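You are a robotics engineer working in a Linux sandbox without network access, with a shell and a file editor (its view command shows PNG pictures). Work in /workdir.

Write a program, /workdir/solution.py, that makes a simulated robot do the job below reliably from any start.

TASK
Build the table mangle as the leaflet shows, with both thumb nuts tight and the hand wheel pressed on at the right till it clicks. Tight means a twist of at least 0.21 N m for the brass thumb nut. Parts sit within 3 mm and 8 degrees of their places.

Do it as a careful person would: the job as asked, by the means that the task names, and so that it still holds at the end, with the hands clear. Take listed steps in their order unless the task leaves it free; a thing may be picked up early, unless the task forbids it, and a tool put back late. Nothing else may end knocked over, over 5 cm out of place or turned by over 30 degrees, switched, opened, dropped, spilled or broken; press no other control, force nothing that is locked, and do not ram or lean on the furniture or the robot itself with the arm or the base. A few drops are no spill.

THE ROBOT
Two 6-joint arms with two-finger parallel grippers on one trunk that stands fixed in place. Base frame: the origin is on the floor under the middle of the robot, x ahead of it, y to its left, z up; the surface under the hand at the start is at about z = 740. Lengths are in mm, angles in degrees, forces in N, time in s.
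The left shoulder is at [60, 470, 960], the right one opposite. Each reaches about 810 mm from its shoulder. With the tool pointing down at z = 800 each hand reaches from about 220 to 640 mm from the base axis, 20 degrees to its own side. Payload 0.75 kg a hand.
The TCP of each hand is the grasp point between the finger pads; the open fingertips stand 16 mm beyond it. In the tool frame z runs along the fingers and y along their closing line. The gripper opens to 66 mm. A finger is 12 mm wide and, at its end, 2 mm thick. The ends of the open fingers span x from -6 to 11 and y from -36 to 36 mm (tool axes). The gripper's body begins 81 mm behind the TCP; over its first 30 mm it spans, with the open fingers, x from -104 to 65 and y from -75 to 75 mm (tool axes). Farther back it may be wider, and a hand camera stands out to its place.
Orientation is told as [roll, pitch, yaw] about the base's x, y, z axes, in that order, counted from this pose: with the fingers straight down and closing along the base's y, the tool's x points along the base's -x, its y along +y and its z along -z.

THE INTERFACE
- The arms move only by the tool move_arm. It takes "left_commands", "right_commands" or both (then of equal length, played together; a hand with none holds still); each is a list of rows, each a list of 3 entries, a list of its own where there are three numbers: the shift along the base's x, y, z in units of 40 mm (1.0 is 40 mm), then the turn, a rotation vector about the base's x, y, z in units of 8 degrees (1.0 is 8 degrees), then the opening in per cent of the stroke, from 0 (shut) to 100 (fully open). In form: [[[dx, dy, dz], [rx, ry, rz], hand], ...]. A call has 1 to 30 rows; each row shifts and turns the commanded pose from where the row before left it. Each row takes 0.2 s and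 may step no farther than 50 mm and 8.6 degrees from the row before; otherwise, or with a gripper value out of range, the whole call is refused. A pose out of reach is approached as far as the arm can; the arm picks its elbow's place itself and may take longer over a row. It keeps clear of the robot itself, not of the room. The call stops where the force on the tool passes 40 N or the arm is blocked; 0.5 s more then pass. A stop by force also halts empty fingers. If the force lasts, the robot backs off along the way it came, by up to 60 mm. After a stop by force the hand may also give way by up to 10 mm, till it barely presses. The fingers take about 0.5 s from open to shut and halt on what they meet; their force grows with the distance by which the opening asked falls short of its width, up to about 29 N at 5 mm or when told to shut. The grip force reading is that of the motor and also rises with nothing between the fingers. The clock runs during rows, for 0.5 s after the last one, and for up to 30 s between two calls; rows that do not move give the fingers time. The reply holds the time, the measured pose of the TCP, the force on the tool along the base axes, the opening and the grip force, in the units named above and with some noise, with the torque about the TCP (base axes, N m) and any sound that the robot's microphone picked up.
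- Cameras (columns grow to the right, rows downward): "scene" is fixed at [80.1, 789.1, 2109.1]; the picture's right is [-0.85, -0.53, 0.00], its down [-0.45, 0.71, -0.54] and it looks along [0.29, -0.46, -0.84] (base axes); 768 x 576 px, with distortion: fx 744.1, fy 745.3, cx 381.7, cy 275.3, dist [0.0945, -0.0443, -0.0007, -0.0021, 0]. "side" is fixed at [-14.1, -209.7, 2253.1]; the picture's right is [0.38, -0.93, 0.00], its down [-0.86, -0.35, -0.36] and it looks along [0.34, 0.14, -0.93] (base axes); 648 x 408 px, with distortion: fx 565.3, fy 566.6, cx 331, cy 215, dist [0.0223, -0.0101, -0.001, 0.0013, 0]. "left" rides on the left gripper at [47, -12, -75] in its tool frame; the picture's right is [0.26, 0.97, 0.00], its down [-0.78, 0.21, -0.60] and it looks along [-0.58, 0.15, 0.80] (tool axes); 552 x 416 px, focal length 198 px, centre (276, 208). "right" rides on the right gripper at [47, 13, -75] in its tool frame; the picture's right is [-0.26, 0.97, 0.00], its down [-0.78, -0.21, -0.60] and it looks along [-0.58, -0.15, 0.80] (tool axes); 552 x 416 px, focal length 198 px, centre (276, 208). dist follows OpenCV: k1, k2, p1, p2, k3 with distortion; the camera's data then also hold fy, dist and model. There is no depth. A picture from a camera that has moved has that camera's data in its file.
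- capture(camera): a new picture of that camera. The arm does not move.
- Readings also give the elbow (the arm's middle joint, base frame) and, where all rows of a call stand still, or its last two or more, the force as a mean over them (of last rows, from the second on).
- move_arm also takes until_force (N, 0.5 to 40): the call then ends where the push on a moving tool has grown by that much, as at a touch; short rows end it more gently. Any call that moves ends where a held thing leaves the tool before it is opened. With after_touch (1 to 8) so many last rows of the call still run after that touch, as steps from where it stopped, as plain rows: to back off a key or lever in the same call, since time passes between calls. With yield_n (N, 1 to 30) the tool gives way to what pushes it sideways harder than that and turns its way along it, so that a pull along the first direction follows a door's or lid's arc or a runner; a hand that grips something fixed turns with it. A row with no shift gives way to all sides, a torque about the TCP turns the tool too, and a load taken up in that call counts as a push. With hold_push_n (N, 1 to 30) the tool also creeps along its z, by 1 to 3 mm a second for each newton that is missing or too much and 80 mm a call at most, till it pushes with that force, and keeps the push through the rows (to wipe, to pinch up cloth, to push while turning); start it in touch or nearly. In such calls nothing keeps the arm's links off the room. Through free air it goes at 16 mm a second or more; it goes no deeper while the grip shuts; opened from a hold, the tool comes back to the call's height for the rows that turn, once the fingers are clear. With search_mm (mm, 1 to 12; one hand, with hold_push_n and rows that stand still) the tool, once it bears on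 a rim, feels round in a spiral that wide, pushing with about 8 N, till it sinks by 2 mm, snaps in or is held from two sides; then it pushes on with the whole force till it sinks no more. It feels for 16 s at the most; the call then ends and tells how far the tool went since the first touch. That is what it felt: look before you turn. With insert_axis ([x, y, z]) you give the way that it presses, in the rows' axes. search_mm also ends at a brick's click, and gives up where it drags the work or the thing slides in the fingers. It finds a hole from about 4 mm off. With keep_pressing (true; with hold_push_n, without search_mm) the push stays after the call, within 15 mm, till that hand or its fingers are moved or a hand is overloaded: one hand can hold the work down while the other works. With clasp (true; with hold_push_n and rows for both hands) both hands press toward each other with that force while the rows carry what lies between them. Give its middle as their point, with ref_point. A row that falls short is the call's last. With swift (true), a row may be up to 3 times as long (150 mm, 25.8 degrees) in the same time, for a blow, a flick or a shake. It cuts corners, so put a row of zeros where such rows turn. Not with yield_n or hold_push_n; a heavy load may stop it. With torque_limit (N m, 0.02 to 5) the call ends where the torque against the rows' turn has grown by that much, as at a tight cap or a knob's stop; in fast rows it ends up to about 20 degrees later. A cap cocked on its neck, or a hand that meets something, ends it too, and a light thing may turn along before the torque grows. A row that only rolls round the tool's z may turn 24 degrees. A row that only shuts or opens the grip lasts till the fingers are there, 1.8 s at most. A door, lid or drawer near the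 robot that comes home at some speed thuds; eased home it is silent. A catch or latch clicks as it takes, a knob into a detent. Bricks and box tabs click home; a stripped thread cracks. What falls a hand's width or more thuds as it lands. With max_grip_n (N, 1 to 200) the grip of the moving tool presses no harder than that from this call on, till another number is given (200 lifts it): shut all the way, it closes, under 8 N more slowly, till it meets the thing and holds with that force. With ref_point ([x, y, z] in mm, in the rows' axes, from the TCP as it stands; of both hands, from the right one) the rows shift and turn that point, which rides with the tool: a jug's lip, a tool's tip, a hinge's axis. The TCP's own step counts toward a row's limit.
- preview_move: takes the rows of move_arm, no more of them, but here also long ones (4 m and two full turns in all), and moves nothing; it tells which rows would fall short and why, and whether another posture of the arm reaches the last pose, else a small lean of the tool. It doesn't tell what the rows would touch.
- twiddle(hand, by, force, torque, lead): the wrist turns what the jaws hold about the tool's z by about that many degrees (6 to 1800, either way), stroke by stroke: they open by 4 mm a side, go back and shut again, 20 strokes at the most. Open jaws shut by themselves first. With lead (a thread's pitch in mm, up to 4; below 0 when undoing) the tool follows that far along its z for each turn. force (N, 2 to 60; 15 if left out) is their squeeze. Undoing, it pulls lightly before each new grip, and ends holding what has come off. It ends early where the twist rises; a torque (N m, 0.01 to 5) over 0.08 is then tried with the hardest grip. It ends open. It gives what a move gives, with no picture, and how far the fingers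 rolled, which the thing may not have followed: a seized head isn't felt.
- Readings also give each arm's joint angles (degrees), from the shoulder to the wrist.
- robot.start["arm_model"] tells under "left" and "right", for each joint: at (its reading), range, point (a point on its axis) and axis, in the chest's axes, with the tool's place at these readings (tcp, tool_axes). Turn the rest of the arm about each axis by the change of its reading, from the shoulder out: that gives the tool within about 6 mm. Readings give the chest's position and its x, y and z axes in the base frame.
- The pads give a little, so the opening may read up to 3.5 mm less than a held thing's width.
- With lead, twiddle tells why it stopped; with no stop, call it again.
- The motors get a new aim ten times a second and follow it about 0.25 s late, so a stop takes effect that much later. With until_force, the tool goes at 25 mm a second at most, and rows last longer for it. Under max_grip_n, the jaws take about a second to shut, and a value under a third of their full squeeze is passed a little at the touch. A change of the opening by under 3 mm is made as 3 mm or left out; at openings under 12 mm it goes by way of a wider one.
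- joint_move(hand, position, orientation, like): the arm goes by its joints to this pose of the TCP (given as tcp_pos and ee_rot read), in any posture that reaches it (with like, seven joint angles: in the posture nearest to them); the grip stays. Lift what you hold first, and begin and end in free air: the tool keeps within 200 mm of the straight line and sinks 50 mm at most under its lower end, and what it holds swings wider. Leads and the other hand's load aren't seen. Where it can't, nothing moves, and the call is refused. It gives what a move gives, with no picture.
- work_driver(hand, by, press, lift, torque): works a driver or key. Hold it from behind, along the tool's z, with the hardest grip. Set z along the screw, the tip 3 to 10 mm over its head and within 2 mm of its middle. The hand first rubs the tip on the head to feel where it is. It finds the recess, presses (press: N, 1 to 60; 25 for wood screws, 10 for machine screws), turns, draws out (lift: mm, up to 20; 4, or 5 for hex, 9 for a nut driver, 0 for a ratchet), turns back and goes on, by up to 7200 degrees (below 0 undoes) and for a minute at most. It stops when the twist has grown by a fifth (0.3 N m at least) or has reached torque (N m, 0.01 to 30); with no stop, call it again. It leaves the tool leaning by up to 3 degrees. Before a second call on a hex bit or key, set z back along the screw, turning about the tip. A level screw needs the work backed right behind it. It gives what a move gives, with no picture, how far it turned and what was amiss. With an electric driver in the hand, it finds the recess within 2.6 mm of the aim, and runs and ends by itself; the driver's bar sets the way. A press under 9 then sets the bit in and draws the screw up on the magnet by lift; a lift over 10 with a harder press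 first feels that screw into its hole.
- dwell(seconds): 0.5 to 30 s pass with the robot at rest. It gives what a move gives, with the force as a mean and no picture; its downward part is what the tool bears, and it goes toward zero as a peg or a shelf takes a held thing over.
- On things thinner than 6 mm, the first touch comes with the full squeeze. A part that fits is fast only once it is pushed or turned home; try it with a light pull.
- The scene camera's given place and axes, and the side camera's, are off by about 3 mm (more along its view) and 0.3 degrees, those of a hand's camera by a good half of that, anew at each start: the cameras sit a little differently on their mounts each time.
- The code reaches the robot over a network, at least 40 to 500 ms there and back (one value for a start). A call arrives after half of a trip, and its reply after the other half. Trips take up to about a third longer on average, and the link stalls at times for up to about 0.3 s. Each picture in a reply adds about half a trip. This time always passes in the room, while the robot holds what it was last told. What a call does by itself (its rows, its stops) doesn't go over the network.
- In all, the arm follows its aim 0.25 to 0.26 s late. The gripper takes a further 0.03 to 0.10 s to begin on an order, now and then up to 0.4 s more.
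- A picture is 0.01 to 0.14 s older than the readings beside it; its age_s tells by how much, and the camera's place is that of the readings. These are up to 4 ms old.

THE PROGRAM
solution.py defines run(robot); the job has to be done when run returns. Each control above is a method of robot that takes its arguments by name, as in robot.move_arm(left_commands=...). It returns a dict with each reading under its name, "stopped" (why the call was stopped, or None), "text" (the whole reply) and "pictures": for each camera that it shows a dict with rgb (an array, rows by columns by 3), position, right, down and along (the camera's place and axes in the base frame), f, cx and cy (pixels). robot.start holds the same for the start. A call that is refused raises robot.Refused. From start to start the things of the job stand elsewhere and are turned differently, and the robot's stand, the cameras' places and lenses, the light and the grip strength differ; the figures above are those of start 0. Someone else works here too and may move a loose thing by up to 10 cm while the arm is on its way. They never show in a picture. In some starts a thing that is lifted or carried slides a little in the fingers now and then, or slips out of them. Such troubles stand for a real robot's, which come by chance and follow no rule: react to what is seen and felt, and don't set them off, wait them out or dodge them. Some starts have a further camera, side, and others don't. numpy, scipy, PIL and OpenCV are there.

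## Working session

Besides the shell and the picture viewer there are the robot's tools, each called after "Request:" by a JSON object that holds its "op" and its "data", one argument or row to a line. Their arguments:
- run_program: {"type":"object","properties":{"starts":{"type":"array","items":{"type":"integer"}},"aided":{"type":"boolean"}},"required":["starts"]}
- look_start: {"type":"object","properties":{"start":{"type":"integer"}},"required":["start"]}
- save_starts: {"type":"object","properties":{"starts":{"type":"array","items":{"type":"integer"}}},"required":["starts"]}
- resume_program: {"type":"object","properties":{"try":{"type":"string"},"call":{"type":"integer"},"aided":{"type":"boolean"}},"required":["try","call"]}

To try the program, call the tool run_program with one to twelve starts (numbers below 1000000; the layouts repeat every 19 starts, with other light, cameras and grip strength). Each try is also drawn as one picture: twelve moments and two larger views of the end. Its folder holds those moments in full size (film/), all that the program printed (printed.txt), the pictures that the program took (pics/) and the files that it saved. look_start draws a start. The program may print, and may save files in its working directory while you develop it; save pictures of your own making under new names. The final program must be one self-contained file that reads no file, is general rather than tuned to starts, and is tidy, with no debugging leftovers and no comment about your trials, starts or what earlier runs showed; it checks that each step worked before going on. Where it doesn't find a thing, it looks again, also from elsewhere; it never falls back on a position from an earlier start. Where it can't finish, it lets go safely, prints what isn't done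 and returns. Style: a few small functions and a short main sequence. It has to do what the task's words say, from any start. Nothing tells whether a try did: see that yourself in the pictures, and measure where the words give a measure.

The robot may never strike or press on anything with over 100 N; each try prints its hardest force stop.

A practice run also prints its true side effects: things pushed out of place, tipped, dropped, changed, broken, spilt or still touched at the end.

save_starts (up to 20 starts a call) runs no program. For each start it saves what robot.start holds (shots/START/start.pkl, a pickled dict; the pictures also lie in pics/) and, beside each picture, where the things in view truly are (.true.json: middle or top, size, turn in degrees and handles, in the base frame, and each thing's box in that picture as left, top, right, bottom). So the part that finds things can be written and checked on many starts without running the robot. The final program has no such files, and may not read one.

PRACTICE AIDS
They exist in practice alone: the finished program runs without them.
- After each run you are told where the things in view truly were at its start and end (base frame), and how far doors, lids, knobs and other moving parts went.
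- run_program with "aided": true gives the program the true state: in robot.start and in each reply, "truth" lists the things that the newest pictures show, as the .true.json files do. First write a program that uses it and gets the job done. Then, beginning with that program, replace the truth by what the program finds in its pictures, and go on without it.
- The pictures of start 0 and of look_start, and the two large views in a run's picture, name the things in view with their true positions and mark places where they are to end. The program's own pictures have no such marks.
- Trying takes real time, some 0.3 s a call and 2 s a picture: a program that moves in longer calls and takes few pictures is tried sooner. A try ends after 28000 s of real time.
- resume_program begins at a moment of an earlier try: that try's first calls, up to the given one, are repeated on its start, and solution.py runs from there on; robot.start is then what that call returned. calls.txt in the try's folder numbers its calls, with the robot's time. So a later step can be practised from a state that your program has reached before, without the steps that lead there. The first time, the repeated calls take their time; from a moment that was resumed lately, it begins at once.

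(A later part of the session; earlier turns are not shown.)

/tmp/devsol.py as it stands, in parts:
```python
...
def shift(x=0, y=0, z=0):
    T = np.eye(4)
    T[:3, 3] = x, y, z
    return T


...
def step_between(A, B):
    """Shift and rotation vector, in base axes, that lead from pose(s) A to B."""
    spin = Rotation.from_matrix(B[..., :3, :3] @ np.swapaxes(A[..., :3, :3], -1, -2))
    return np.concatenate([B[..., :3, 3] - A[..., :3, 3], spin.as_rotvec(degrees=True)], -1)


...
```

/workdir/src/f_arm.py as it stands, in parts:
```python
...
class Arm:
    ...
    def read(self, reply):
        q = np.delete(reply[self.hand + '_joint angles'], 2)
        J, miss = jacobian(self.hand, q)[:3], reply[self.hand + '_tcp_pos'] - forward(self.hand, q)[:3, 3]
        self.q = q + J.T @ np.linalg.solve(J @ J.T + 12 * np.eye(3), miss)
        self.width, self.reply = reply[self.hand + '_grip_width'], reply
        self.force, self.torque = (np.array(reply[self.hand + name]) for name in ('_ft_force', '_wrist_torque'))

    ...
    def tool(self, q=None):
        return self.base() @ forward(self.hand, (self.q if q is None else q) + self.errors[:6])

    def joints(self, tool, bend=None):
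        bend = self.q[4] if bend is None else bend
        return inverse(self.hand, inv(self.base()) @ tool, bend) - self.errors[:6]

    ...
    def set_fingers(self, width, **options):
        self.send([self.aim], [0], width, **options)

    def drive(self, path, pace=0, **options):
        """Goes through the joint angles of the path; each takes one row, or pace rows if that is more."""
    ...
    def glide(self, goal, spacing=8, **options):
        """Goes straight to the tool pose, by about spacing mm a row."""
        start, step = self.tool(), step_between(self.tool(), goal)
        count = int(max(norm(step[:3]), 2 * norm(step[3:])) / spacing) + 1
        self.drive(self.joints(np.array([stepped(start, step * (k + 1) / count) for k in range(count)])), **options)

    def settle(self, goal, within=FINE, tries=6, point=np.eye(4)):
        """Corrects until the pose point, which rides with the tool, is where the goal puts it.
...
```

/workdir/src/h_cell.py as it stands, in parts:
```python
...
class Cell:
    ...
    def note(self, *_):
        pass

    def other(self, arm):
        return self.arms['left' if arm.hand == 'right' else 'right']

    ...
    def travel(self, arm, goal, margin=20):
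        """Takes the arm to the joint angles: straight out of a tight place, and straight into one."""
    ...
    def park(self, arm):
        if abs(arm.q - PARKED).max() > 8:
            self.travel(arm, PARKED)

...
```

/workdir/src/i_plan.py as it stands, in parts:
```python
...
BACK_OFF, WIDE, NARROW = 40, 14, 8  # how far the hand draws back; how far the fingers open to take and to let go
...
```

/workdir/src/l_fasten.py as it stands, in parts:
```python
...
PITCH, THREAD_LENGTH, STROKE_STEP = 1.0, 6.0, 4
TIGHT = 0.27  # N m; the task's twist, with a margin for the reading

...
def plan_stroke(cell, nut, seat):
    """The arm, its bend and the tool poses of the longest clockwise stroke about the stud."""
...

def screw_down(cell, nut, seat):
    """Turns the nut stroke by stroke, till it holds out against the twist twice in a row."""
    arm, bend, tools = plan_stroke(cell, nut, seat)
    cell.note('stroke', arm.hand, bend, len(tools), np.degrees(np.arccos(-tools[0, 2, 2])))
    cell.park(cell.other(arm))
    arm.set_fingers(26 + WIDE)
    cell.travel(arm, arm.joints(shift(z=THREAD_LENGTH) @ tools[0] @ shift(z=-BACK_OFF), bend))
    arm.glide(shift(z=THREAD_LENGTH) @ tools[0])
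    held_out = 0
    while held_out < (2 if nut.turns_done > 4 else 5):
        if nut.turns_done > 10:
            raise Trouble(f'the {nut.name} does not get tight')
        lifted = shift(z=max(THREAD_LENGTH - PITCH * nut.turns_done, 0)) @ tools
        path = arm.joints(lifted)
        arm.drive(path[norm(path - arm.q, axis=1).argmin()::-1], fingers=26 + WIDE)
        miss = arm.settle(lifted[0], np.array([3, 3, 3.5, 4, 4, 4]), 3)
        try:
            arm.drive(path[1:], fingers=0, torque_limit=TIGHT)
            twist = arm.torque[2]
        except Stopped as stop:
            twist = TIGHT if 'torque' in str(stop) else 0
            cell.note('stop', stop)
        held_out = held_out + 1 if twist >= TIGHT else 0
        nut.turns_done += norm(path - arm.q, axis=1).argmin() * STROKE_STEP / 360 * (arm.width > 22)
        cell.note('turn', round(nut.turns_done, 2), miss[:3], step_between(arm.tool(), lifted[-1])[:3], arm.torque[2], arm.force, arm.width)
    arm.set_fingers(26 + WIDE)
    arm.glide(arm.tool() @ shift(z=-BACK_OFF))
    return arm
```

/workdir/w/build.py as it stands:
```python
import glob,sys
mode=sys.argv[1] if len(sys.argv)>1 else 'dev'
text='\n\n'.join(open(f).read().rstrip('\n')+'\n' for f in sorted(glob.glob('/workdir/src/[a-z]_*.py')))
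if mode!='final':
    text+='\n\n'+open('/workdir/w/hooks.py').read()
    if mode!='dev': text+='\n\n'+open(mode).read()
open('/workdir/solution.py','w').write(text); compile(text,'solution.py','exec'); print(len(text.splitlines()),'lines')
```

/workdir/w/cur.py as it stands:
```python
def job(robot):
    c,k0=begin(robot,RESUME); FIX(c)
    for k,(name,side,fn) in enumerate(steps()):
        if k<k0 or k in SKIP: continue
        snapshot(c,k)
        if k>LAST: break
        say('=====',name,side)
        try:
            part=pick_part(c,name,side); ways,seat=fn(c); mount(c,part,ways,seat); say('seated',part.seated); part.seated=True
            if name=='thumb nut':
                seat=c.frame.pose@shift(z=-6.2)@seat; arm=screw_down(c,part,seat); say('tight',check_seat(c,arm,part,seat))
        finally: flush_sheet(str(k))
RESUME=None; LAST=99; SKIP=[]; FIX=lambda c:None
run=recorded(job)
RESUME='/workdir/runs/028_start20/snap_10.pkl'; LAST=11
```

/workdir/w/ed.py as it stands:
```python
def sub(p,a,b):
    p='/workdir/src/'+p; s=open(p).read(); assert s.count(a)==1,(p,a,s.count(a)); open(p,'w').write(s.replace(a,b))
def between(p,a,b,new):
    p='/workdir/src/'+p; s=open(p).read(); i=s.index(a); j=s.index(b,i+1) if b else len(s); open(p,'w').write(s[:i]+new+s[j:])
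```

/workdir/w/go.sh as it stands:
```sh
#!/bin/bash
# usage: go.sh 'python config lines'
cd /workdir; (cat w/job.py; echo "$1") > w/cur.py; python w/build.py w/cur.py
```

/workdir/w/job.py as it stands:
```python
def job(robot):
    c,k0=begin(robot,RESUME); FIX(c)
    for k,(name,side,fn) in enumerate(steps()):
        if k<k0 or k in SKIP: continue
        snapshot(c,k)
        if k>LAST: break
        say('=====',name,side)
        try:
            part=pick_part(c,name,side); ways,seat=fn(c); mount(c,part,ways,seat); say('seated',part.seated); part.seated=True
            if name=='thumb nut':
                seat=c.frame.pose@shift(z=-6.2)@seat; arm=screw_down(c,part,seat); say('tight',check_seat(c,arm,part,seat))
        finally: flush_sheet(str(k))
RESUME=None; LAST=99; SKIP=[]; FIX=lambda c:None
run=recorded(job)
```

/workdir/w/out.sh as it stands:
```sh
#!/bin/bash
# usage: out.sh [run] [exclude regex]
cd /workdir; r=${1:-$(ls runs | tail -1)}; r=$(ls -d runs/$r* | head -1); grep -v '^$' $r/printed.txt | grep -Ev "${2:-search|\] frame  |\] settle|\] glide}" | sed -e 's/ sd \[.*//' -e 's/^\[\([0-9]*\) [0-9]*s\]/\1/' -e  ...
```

```bash
cd /workdir; w/out.sh 032 'search|\] settle|\] glide' 150
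```

```text
1058 == SNAP 10
1058 ===== thumb nut -1
1058 take:r c1.5 w27 t54 az4v L23 z-2
1065 loose thumb nut right 0.74 77 [-0.5 -0.1 1.3 0. 0.2 -0. ]
1067 loose thumb nut right 0.61 65 [-1.4 0. 0.2 -0. 0. -0. ]
1069 width 26.6 27 33.0 [-0.2 -0.8 -0. -0.2 -0.1 -0.1]
1071 held thumb nut right 0.63 63 [-0.6 0.1 1.1 0.1 0.9 -0.1]
1071 put:r c1.9 w27 t55 az40v L9 z181
1076 held thumb nut right 0.60 61 [ 1.4 0.4 0.3 -0.2 0.4 0.2]
1076 frame right 0.74 76 [ 0.6 -0.2 -0. 0.2 0. -0.1]
1078 held thumb nut right 0.55 53 [-1.8 -0.4 1.1 0. -0.7 0.1]
1078 frame right 0.62 75 [-0.4 -0.3 -0.7 0. -0.2 0.2]
1082 approach [ 0.1 -0.1 -1.2 -0.1 -0.1 -0.1]
1083 slide 9.6 8.8 [ 0.1 0.4 9.6 0.1 -0.1 -0.1] [-2.5 -2. 0. ]
1084 slide 8.8 6.3 [ 0.3 0.7 8.8 0.2 -0.2 -0.1] [-2.8 -2.3 0.2]
1085 slide 5.5 3.8 [ 0.4 0.6 5.5 0.2 -0.2 -0. ] [-3. -2.5 0.4]
1086 slide 4.8 1.3 [ 0.5 0.3 4.8 0.1 -0.2 -0. ] [-5.7 -5.6 -0.6]
1087 slide -0.7 -1.2 [ 1.1 0.5 -0.7 0.1 -0.5 0.1] [-9.1 -9.4 7. ]
1088 held thumb nut right 0.60 59 [ 0.1 0.4 -1.8 -0.3 1.5 0.3]
1088 frame right 0.69 79 [-0.5 0. 0.7 -0. 0.2 -0. ]
1088 misfit [1.5 0.4]
1092 frame right 0.75 101 [ 0.1 -0. -0.1 -0.1 0.1 -0.1]
1092 seat thumb nut right 0.69 72 [-0.6 -0.3 0.1 0.3 1.4 -0.2]
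1092 seated True
1092 stroke left 1 21 48.0
1101 turn 0.22 [ 0.2 0.2 -1.4] [ 0.1 0.2 -1.1] 0.03 [-6.8 4.9 -0.3] 26.6
1103 turn 0.44 [-0.3 -0.2 -0.9] [ 0.2 0.4 -0.4] 0.06 [-2.5 0.2 -0.9] 26.9
1105 turn 0.67 [ 0.7 0.3 -0.8] [ 0.2 -0.1 -0.8] 0.03 [-5.7 3.5 0.3] 26.3
1107 turn 0.89 [ 0.5 0.3 -0.7] [ 0.4 0.1 -0.8] 0.07 [-3.9 0.7 -0.1] 26.6
1109 turn 1.11 [ 0.2 0.6 -0.2] [ 0.2 0.8 -0.7] 0.08 [-1.7 -0.9 -0.4] 26.9
1111 turn 1.33 [ 0.3 -0.1 -0.7] [ 0.2 0.3 -0.4] 0.04 [-5. 1.9 0.1] 26.3
1113 turn 1.56 [-0.2 0.3 -1. ] [-0. 0.3 -0.7] 0.07 [-2.6 -0.1 -0.4] 26.6
1115 turn 1.78 [ 0.5 0.3 -1.4] [ 0.2 0. -1.4] 0.06 [-5.1 2.4 -0.3] 26.9
1117 turn 2.0 [-0.4 0. -0. ] [ 0.1 0.5 -0.4] 0.1 [-2.4 0.9 0.4] 26.3
1119 turn 2.22 [ 0.4 0.5 -0.5] [ 0.2 0.3 -0.7] 0.04 [-5.5 2.4 0.2] 26.6
1121 turn 2.44 [-1. 0. -0.9] [ 0.1 0.9 -0.9] 0.07 [-1. -2. -2.2] 26.9
1123 turn 2.67 [ 0.4 0.6 -0.5] [ 0.1 0.2 -0.6] 0.08 [-6.6 3.2 0.2] 26.6
1125 turn 2.89 [ 0.2 0.3 -0.7] [ 0.2 0.7 -0.5] 0.08 [-4.6 2.7 -0.4] 26.3
1127 turn 3.11 [ 0.6 0.1 -0.8] [ 0. 0. -0.5] 0.06 [-4. 2. -1.3] 26.9
1129 turn 3.33 [ 0.4 0.3 -0.6] [ 0.2 0. -0.6] 0.06 [-4.3 2.9 -1. ] 26.6
1131 turn 3.56 [ 0.7 0.5 -0.1] [ 0.3 0.3 -0.3] 0.06 [-5.7 3. 0. ] 26.3
1133 turn 3.78 [-0. 0.8 -0.2] [ 0. 0.8 -0.2] 0.06 [-2.5 -0.4 -1.6] 26.9
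1135 turn 4.0 [ 0. -0.3 -0.8] [ 0.1 0.1 -0.6] 0.08 [-4.3 1.4 0.8] 26.9
1137 turn 4.22 [-0.1 -0. -0.7] [ 0.2 0.1 -1. ] 0.06 [-3.9 1.8 -0.6] 26.3
1139 turn 4.44 [ 0.5 0.6 -1.3] [-0.1 0.3 -1.1] 0.06 [-7.2 3.6 0.4] 26.9
1141 turn 4.67 [ 0.2 -0. -0.3] [ 0.1 0.5 -0.1] 0.08 [-2.9 1.7 -1.6] 26.9
1143 turn 4.89 [-0.6 0.1 -0. ] [ 0.1 0.8 -0.4] 0.1 [-2.1 -1. -0.6] 26.3
1145 turn 5.11 [-0.5 0.2 -1.2] [ 0.2 1.3 -1.7] 0.05 [-1.8 -0.8 -1.8] 26.6
1147 turn 5.33 [ 0.3 0.7 -1.3] [ 0. 0.4 -0.9] 0.09 [-4.7 1.8 0.1] 26.9
1149 turn 5.56 [-0.2 0.6 -0.9] [ 0.2 0.6 -0.5] 0.07 [-3.3 0.9 -1.1] 26.3
1151 turn 5.78 [-0.3 0.6 -0.4] [-0. 0.6 -0.6] 0.08 [-2.1 -0.5 -0.4] 26.6
1153 turn 6.0 [ 0.5 0.2 -0. ] [ 0.1 0.1 -0.2] 0.3 [-5.1 1.1 0. ] 26.3
1155 stop the left arm was stopped in row 4 (left hand): the torque grew by the amount asked; the commanded pose is now the measured one
1155 turn 6.0 [-0.4 0.5 -0.2] [ 4.4 5.2 -0.7] -0.15 [-1.3 2.8 -2.2] 26.9
1159 frame left 0.55 18 [ 0.5 -0.4 -1.5 0.2 0.1 0.1]
1159 seat thumb nut left 0.61 55 [ 0.4 0. 0.3 -0. -2.1 0.3]
1159 tight True
1159 == SNAP 11
1159 ===== thumb nut 1
1159 take:r c1.2 w27 t54 az9v L15 z-0
1167 loose thumb nut right 0.75 78 [-0.8 -0.7 -0.1 -0. 0.2 1.5]
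1170 loose thumb nut right 0.62 67 [-0. -0. 0.1 0. 0. 0.1]
1172 width 26.6 27 32.7 [-0.7 -0.6 -0.7 -0.1 0.2 -0.1]
1174 held thumb nut right 0.70 71 [-0.1 0.1 1.5 0.3 1.1 -0.2]
1174 lay:r c0.7 w27 t55 az90v L24 z-0
1181 held thumb nut right 0.57 58 [ 0.5 0.3 -0.8 -0. -0.4 -0. ]
1183 lay [ 0.7 0.9 -1.3 0.5 0.1 -0. ]
1186 take:l c1.2 w27 t30 az-100^ L23 z-0
1194 loose thumb nut left 0.73 69 [ 0.1 2.5 -3. -0.1 0.1 2. ]
1197 loose thumb nut left 0.77 68 [-0.4 0.5 -0.6 -0. 0. 0. ]
1199 width 26.3 27 33.4 [-1. 0.6 -0.7 0.3 0.1 -0.2]
1201 held thumb nut left 0.67 48 [ 1.2 0.3 -1.9 -0. 1.8 -0.4]
1201 put:l c0.4 w27 t29 az-60^ L40 z181
1205 held thumb nut left 0.73 57 [ 0.9 -0.4 -0.7 0.6 -5. 0.2]
1205 frame left 0.76 110 [-0.1 -0. -0. 0. 0. -0. ]
1208 held thumb nut left 0.68 52 [-0.1 0.3 0. -0. 0.6 0.1]
1208 frame left 0.82 168 [-0.1 0.2 0.1 0. -0. 0. ]
1212 approach [-0.2 -0.1 -0.4 -0. 0.2 -0.1]
1213 slide 9.1 9.6 [0.5 0.3 9.1 0.1 0.2 0. ] [-1.2 0.7 0.9]
1214 slide 8.3 7.1 [-0.1 0.5 8.3 -0.1 -0. 0. ] [ 4.6 -0.3 -0.9]
1215 slide 4.9 4.6 [-0.2 0.1 4.9 0.1 -0.1 -0. ] [0.4 0.4 0.4]
1216 slide 2.0 2.1 [-0.5 0.2 2. 0.2 0.2 -0.1] [-0.8 0. -0.5]
1217 slide -0.7 -0.4 [-0.3 0.2 -0.7 0.2 0.1 -0.2] [-1.3 1.4 2.2]
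1218 held thumb nut left 0.69 56 [-0.8 0.5 1.3 -0.1 -4.4 0.1]
1218 frame left 0.79 158 [ 0.1 0.1 0.3 -0. 0. 0. ]
1218 misfit [1.5 3.3]
1222 frame left 0.77 256 [-0.2 0.2 -0.4 -0. -0. 0. ]
1222 seat thumb nut left 0.69 65 [ 0.7 -0.6 -2.1 0.4 -2.8 -0.6]
1222 seated True
1222 stroke left 1 30 0.0
1228 turn 0.32 [ 0.6 1.1 -0.9] [ 0.7 -1. -0.6] 0.04 [-0.3 -0.1 0.2] 26.9
1231 turn 0.64 [ 0.6 0.5 -2.7] [ 0.5 -0.6 -2.6] 0.03 [ 0.9 -0.2 0.3] 26.3
1234 turn 0.97 [-0.9 -0.8 -1.5] [-0.4 0.4 -1.3] 0.01 [ 8.3 -3.9 1.4] 26.3
1237 turn 1.29 [-0.1 -0.6 -1.7] [-0.2 0.2 -0.6] 0.04 [ 5.5 -2.3 -0.8] 26.6
1240 turn 1.61 [-0.2 -0.8 -1.4] [-0.5 0.3 -1. ] -0.01 [ 6.9 -2.6 0.4] 26.9
1243 turn 1.93 [-0.3 -0.8 -1. ] [-0.4 0.1 -0.3] 0.02 [ 6.2 -2.4 0.4] 26.9
1247 turn 2.26 [ 0.6 0.5 -0.6] [ 0.7 -0.6 -0.1] 0.04 [-0.4 0.3 -3.7] 26.9
1250 turn 2.58 [ 0.8 0.3 -3. ] [ 0.8 -0.5 -2.5] 0.04 [-3. 1.9 -6.2] 26.9
1254 turn 2.9 [ 0.5 0.5 -1.3] [ 0.5 -0.8 -0.3] 0.02 [ 0.6 -1.6 -6. ] 26.3
1257 turn 3.22 [-0.6 -0.5 -0.6] [-0.5 0.2 -0.5] 0.06 [ 3. -1.3 0.8] 26.3
1260 turn 3.54 [-0.3 0.4 -0.9] [ 0.3 -0.3 -0.9] 0.04 [ 0.5 -1.5 -5.5] 26.6
1263 turn 3.87 [ 0.3 0.5 -1.2] [ 0.5 -0.5 -1.2] 0.01 [ 0.4 -0.4 -2.4] 26.9
1266 turn 4.19 [ 0.9 -0.3 -1.1] [ 0.2 -0.4 -1.4] 0.08 [ 1.8 -1.1 0.5] 26.9
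1269 turn 4.51 [-0.3 0.1 -0.9] [ 0.3 -0.2 -0.8] 0.01 [ 1.3 0.2 -0.7] 26.9
1272 turn 4.83 [-0.1 0.3 -1.3] [ 0. -0.2 -1.2] 0.07 [ 1.1 -0.7 0.6] 26.6
1275 turn 5.16 [-0.3 -0.7 -0.9] [-0.5 0.1 -0.5] 0.02 [ 7.2 -2.2 0.7] 26.3
1278 turn 5.48 [-0.4 -1. -0.8] [-0.4 0.2 -0.6] 0.04 [ 7. -3. 0.7] 26.3
1281 turn 5.8 [-0.4 -0.9 -0.5] [-0.4 0.1 -0.2] 0.02 [ 5.5 -1.9 -0.7] 26.6
1284 stop the left arm was stopped in row 30 (left hand): the torque grew by the amount asked; the commanded pose is now the measured one
1284 turn 6.11 [-0.3 -0.9 -0.8] [-1. 0.3 -0.1] -0.24 [ 2. -1.6 1.1] 26.3
1287 stop the left arm was stopped in row 4 (left hand): the torque grew by the amount asked; the commanded pose is now the measured one
1287 turn 6.12 [-0.4 0. -1.5] [ 0.7 -5.9 -1.5] -0.2 [1.2 0.3 2.5] 26.9
1291 frame left 0.63 90 [ 0.1 -0. 0.1 -0. -0. 0. ]
1291 seat thumb nut left 0.70 67 [-0.3 -0.4 0.7 1.6 1.3 0.2]
1291 tight True
1291 == SNAP 12
cpu 22 calls 1291
```

```bash
cd /workdir; cat > /tmp/e4.py <<'EOF'
exec(open('/workdir/w/ed.py').read())
between('l_fasten.py','def screw_down(',None,'''def screw_down(cell, nut, seat):
    """Turns the nut stroke by stroke; once it resists, a short pull shows whether it bears the twist."""
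    arm, bend, tools = plan_stroke(cell, nut, seat)
    cell.note('stroke', arm.hand, bend, len(tools), np.degrees(np.arccos(-tools[0, 2, 2])))
    lifted = shift(z=max(THREAD_LENGTH - PITCH * nut.turns_done, 0)) @ tools
    cell.park(cell.other(arm))
    arm.set_fingers(27 + WIDE)
    cell.travel(arm, arm.joints(lifted[0] @ shift(z=-BACK_OFF), bend))
    arm.glide(lifted[0])
    resists = tight = False
    while not tight and nut.turns_done < 10:
        lifted = shift(z=max(THREAD_LENGTH - PITCH * nut.turns_done, 0)) @ tools
        path = arm.joints(lifted)
        arm.drive(path[norm(path - arm.q, axis=1).argmin()::-1], fingers=27 + WIDE)
        miss = arm.settle(lifted[0], np.array([3, 3, 3.5, 4, 4, 4]), 3)
        try:
            arm.drive(path[1:4] if resists else path[1:], fingers=0, **({} if resists else {'torque_limit': TIGHT}))
            tight, resists = resists and arm.torque[2] > TIGHT, arm.torque[2] > TIGHT
        except Stopped as stop:
            resists = True
            cell.note('stop', stop)
        nut.turns_done += norm(path - arm.q, axis=1).argmin() * STROKE_STEP / 360
        cell.note('turn', round(nut.turns_done, 2), miss[:3], step_between(arm.tool(), lifted[-1])[:3], arm.torque[2], arm.force, arm.width)
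    arm.set_fingers(27 + WIDE)
    arm.glide(arm.tool() @ shift(z=-BACK_OFF))
    return arm
''')
sub('l_fasten.py',"TIGHT = 0.27","TIGHT = 0.28")
EOF
python /tmp/e4.py; w/go.sh "RESUME='/workdir/runs/032_start20/snap_12.pkl'; LAST=12"
```

```text
1723 lines
```

Request:
{"op": "resume_program", "data": {
  "try": "032_start20",
  "call": 1291
}}

```text
start 20: the program ran to its end; ended at 1936 s after 117 calls; force stops 0; side effects: none; picture: runs/033_start20/film.png
truly, at the start (base frame, mm): drip pan middle [412.0, -161.0, 752.0], turned -107.0 degrees; wooden bearing middle [413.0, 309.0, 753.0], turned -79.0 degrees; pressure block middle [469.0, 88.0, 754.0], turned -125.0 degrees; rubber buffer middle [412.0, 21.0, 752.0], turned -70.0 degrees; wooden bearing middle [423.0, 239.0, 753.0], turned -70.0 degrees; pressure block middle [463.0, 170.0, 754.0], turned -108.0 degrees; rubber buffer middle [471.0, -40.0, 752.0], turned -72.0 degrees; grey roller middle [694.0, 465.0, 768.0], turned -152.0 degrees; cream roller middle [612.0, 438.0, 768.0], turned 28.0 degrees; top bar middle [491.0, 451.0, 753.0], turned -91.0 degrees; feed board middle [385.0, 477.0, 746.0], turned -81.0 degrees; brass thumb nut middle [562.0, -89.0, 748.0], turned -70.0 degrees; brass thumb nut middle [502.0, -142.0, 748.0], turned -125.0 degrees; hand wheel middle [596.0, -208.0, 757.0], turned -103.0 degrees
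truly, at the end (base frame, mm): drip pan middle [591.0, 147.0, 764.0], turned -90.0 degrees; wooden bearing middle [590.0, 245.0, 803.0], turned -90.0 degrees; pressure block middle [590.0, 55.0, 876.0], turned -90.0 degrees; rubber buffer middle [591.0, 245.0, 893.0], turned 19.0 degrees; wooden bearing middle [590.0, 55.0, 803.0], turned -90.0 degrees; pressure block middle [590.0, 246.0, 876.0], turned 90.0 degrees; rubber buffer middle [590.0, 54.0, 893.0], turned -45.0 degrees; grey roller middle [591.0, 136.0, 810.0], turned 0.0 degrees; cream roller middle [589.0, 149.0, 849.0], turned 0.0 degrees; top bar middle [589.0, 151.0, 920.0], turned -90.0 degrees; feed board middle [538.0, 149.0, 814.0], turned -90.0 degrees; brass thumb nut middle [570.0, 245.0, 924.0], turned 36.0 degrees; brass thumb nut middle [609.0, 55.0, 924.0], turned -94.0 degrees; hand wheel middle [596.0, -208.0, 757.0], turned -103.0 degrees; roller rest middle [650.0, 458.0, 748.0], turned -62.0 degrees; mangle leaflet middle [811.0, -235.0, 873.0], turned -92.0 degrees
```

```bash
cd /workdir; w/out.sh 033 'search|\] settle|\] glide' 150 | head -90
```

```text
1291 == SNAP 12
1291 ===== feed board 0
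1291 take:l c1.3 w42 t0 az-72v L23 z-0
1297 loose feed board left 0.90 116 [-0.5 -0.1 -0.4 0. 0. -0.3]
1299 loose feed board left 0.88 110 [-0.3 1.1 0.6 -0. -0. 0. ]
1301 width 41.2 41.6 33.4 [-0.3 0.1 -0.2 -0.1 0.3 0.2]
1303 held feed board left 0.91 106 [ 0.2 0.1 -0.1 -0.1 -0.3 0.1]
1303 pass:l c1.7 w42 t37 az-13v L39 z297 >pass:r c1.2 w12 t109 az49^ L28 z297
1307 held feed board left 0.83 96 [ 1. 0.7 0.5 -0. 0.1 0.1]
1316 loose feed board right 0.73 172 [ 0.3 -0.5 -0. -0.2 -2. 0.6]
1319 loose feed board right 0.61 133 [-0. -0.5 -0.3 0. -0.8 -0. ]
1321 width 11.2 11.5 32.7 [ 0.4 -1.1 0.8 -0.1 -0.4 -0.2]
1327 held feed board right 0.77 113 [-0.1 0. -0.3 -1.2 -0.1 0.8]
1327 put:r c4.9 w12 t86 az48v L0 z72
1331 held feed board right 0.79 115 [ 0.1 0.3 -0.1 0.2 -0. 0.1]
1331 frame right 0.45 81 [-0.1 0.2 -0.1 0. 0. 0.1]
1333 held feed board right 0.76 110 [-0.4 0.2 -0.2 -0.1 -0.2 -0. ]
1333 frame right 0.49 67 [ 0.4 0.2 -0.1 0. -0.1 -0.1]
1337 approach [-1.3 0.3 -1.7 -0.3 0. 0.1]
1341 approach [-0.9 -0.3 -1.6 -0.2 0. 0.1]
1342 slide 9.6 10.9 [ 0.4 -0.6 9.6 -0.2 -0. -0.2] [ 0.9 -0.8 0.1]
1343 slide 7.9 8.4 [-0.1 0.2 7.9 -0. -0.1 -0.2] [-0.8 -2.9 0.9]
1344 slide 7.9 5.9 [ 0.3 0.4 7.9 0. -0.3 -0.2] [-2.1 -5.4 2.9]
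1345 slide 8.2 3.4 [ 1.4 0.4 8.2 0.2 -0.6 -0.3] [-8.3 -9.8 4.8]
1346 slide 8.3 0.9 [ 1.1 0.5 8.3 0.3 -0.8 0.1] [-7.8 -9.6 4.9]
1347 slide 8.1 -1.6 [ 1.7 1. 8.1 0.4 -0.8 0.1] [-14.5 -19.6 9.7]
1350 held feed board right 0.72 105 [ 0.2 -0.1 -0.4 -0.4 -0.1 -0.1]
1350 frame right 0.46 65 [ 0.8 -0.2 0.1 -0.1 -0.2 -0.1]
1354 approach [-1.5 0.3 -1.8 -0.3 -0.3 0.1]
1358 approach [-0.7 -0. -1.7 -0.5 -0.3 -0.1]
1359 slide 9.6 10.8 [-1.1 0.5 9.6 -0.3 0.1 0. ] [-0.8 0.7 0.7]
1360 slide 8.4 8.3 [ 0.6 -0.3 8.4 -0.3 -0.1 0. ] [-1.3 0.4 0.9]
1361 slide 8.2 5.8 [ 0.6 -0.3 8.2 -0.1 -0.3 0. ] [-0.1 -0.6 1.7]
1362 slide 8.3 3.3 [ 1.1 -0.1 8.3 0.1 -0.9 -0. ] [-6.9 -7.1 4.7]
1363 slide 8.2 0.8 [ 1.3 0.1 8.2 0.4 -0.9 -0.1] [-13.6 -15.3 8.6]
1366 held feed board right 0.77 111 [-0.2 -0.2 -0. 0. -0.1 -0.4]
1366 frame right 0.50 68 [ 0. -0.4 0.1 0. -0. 0. ]
1370 approach [-1.2 0.9 -2.6 -0.4 0. 0. ]
1374 approach [-1.4 0.1 -1.5 -0.5 -0.3 0. ]
1378 approach [-1. 0.3 -2. -0.2 -0. -0. ]
1379 slide 11.6 10.5 [-0.8 1.1 11.6 -0.3 -0.4 0.1] [1.3 0. 0.3]
1380 slide 11.7 8.0 [-0.3 1.6 11.7 -0.1 -0.7 0.2] [ 0.6 -0.3 0.6]
1381 slide 11.9 5.5 [-0.2 1.6 11.9 -0. -1. 0.2] [0.6 2. 1.6]
1382 slide 11.4 3.0 [ 1. 2. 11.4 0.1 -1.4 0. ] [-0.1 -0.7 4. ]
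1383 slide 11.0 0.5 [ 0.9 2.1 11. -0. -1.5 0.1] [3.4 3.1 4.6]
1384 slide 10.7 -2.0 [ 1.4 2.4 10.7 0. -1.9 0. ] [-1.2 -2.1 6.4]
1385 slide 11.0 -4.5 [ 2.1 3.8 11. 0.1 -2.2 0.1] [-0.5 -1.4 6.1]
1386 slide 11.0 -7.0 [ 1.8 3.9 11. 0.2 -2.8 0.4] [4.2 5.1 7.4]
1387 slide 11.1 -9.5 [ 1.9 3.8 11.1 0.4 -2.6 0.2] [ 4.3 4.2 10.3]
1390 held feed board right 0.73 105 [ 0.4 0.7 -0.2 0.3 -0.1 -0.1]
1390 frame right 0.51 70 [ 0.5 -0.1 -0. 0. -0. 0. ]
1394 approach [-1.5 0.7 -1. -0.2 -0. 0.1]
1398 approach [-0.7 0.6 -1.3 -0.4 -0.2 -0. ]
1399 slide 10.4 11.2 [-0.8 0.8 10.4 -0.4 -0.3 0.2] [ 0.8 -0.3 -0.4]
1400 slide 9.3 8.7 [ 0.1 0.7 9.3 -0.3 -0.5 0.1] [1.1 1.6 0. ]
1401 slide 4.9 6.2 [-0.2 -0. 4.9 -0.3 -0.4 0.1] [ 1.4 0.5 -0.1]
1402 slide 3.5 3.7 [-0.7 0.2 3.5 -0.1 -0.1 0.2] [ 1.3 -0.1 -0.3]
1403 slide 0.2 1.2 [-0.8 0.9 0.2 -0.1 -0.2 0. ] [-0.7 -0.2 0.8]
1404 held feed board right 0.79 107 [-0.1 -0.4 0.2 0.4 0. -0. ]
1404 frame right 0.49 61 [ 0.2 0. 0.4 0.3 -0.2 0. ]
1404 misfit [2.7 0.8]
1408 frame right 0.45 125 [-0.5 0.4 -0.6 -0.1 0.2 -0.1]
1408 seat feed board right 0.77 67 [-1.3 -3. 0.8 -0.1 0.3 -0. ]
1408 seated False
1408 == SNAP 13
cpu 82 calls 1408
```

View /workdir/runs/033_start20/sheet_12.jpg

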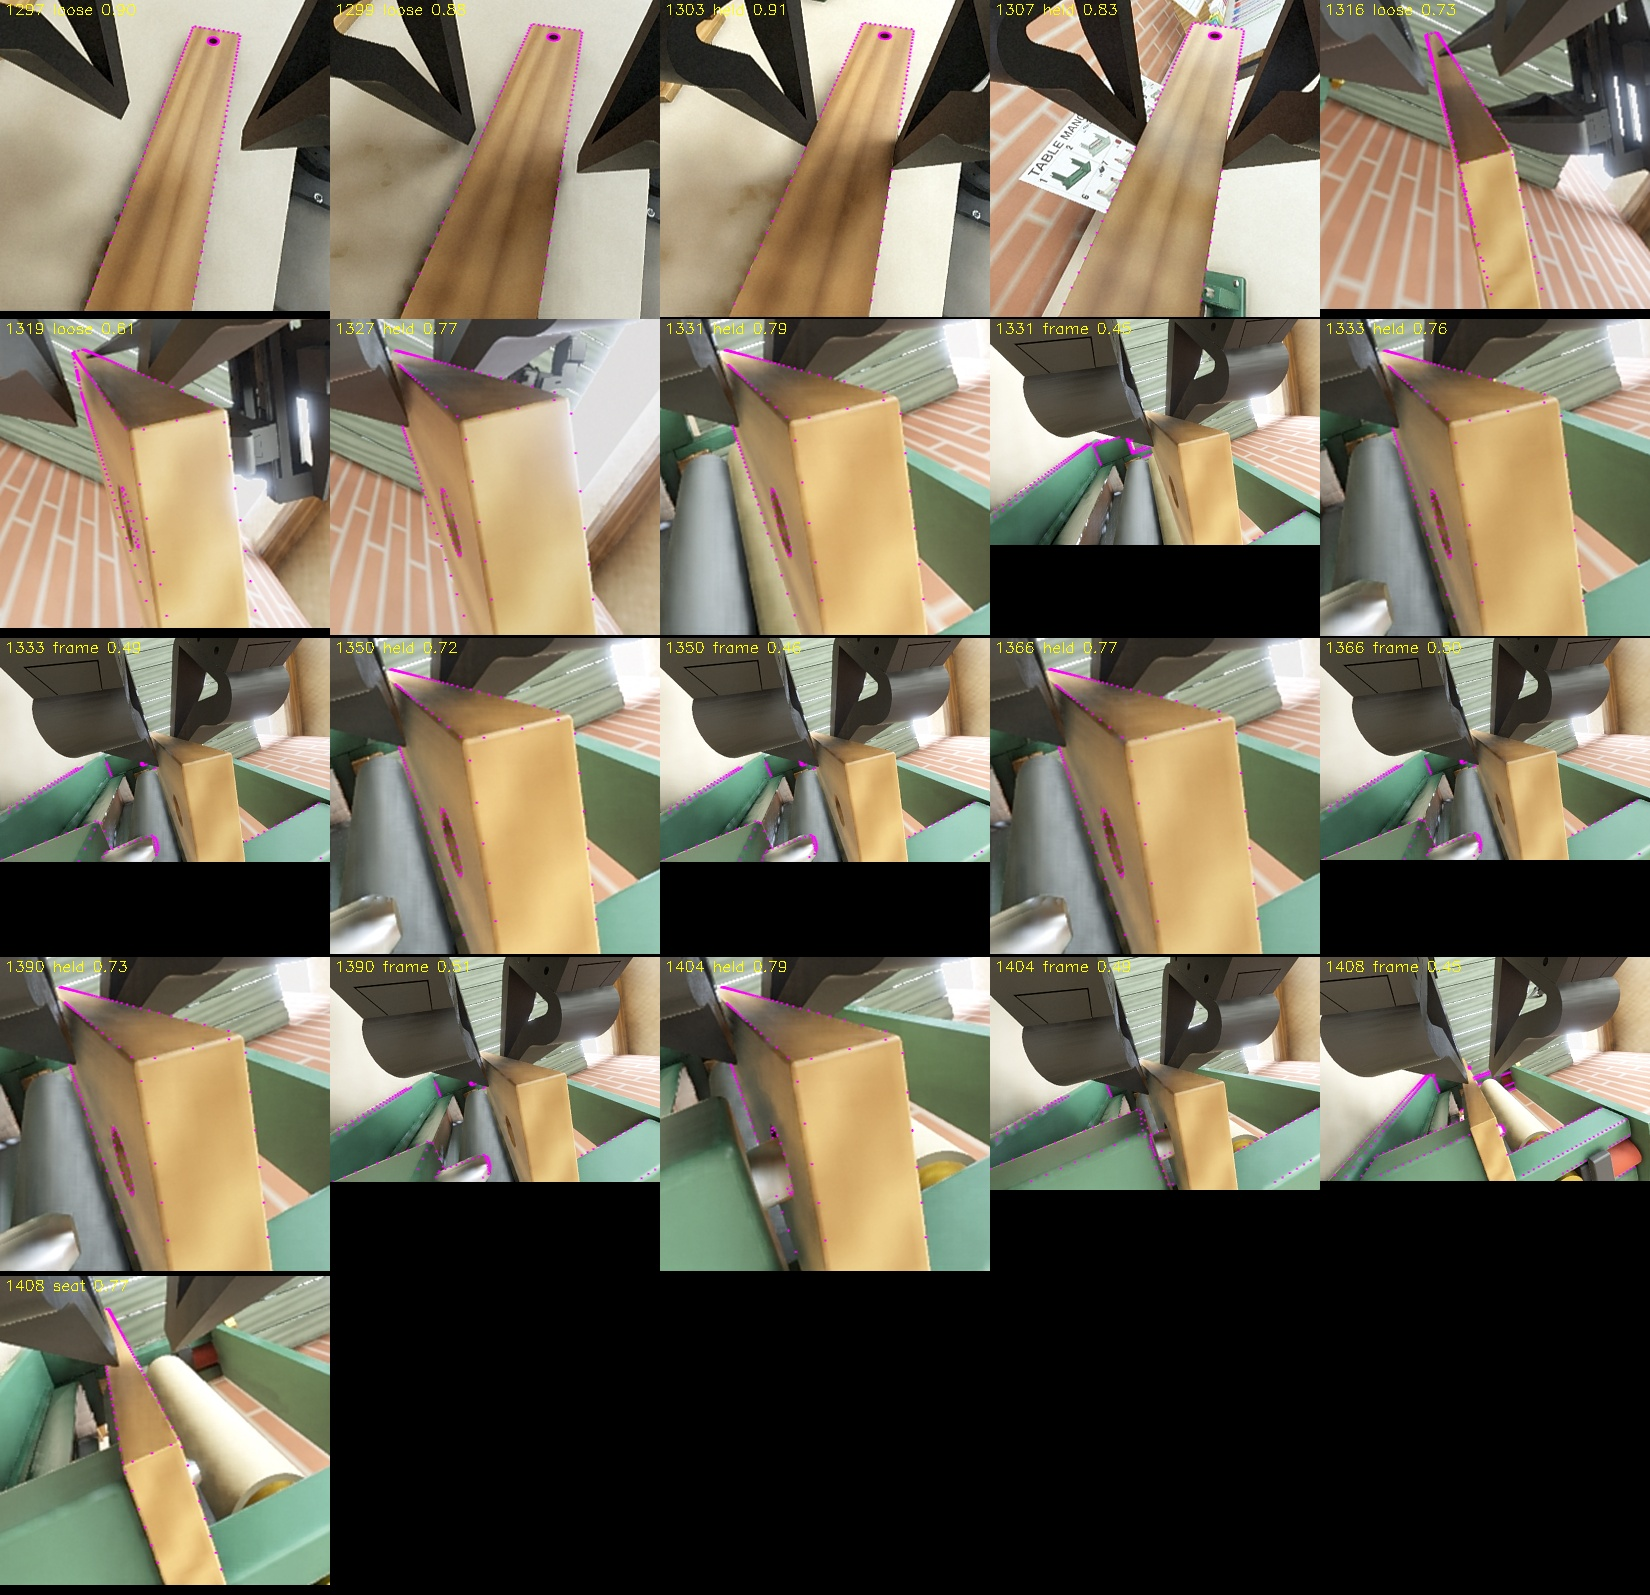

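```bash
cd /workdir && ls && ls src w && wc -l src/*.py
```

```text
__pycache__
dev0.py
pics
runs
shots
solution.py
src
start0
w
src:
a_geo.py
b_kin.py
c_shape.py
d_models.py
e_vision.py
f_arm.py
g_parts.py
h_cell.py
i_plan.py
j_find.py
k_hand.py
l_fasten.py
m_job.py

w:
P.py
S.py
__pycache__
allframes.py
an1.py
build.py
c.png
c2.png
cal1.pkl
cal1.py
cal2.py
carve.py
col.pkl
col.py
cur.py
d1.py
d2.py
d3.py
d4.py
d5.py
dims.py
ds.py
ed.py
fake.py
ff.pkl
ff2.pkl
ff2.py
ff3.pkl
ff3.py
fitframe.py
fm_l.png
fm_r.png
frames.pkl
geo.py
go.sh
hooks.py
job.py
kc.py
kfit.py
kin.py
lagdata.py
layouts.pkl
layouts.py
lib.py
m0.png
m1.png
m2.png
m3.png
nutlib.py
o1.txt
o2.txt
out.sh
p_drive.py
p_path.py
p_search.py
p_views.py
pl.py
recal.py
refit.py
round.py
round2.py
rp.py
simctl.py
sp.py
sp2.py
t1.py
t2.py
t3.py
t4.py
t5.py
tab.py
tour.py
vox.npy
   65 src/a_geo.py
   70 src/b_kin.py
  121 src/c_shape.py
   61 src/d_models.py
  258 src/e_vision.py
  159 src/f_arm.py
  104 src/g_parts.py
  228 src/h_cell.py
  178 src/i_plan.py
   79 src/j_find.py
  212 src/k_hand.py
   57 src/l_fasten.py
   24 src/m_job.py
 1616 total
```

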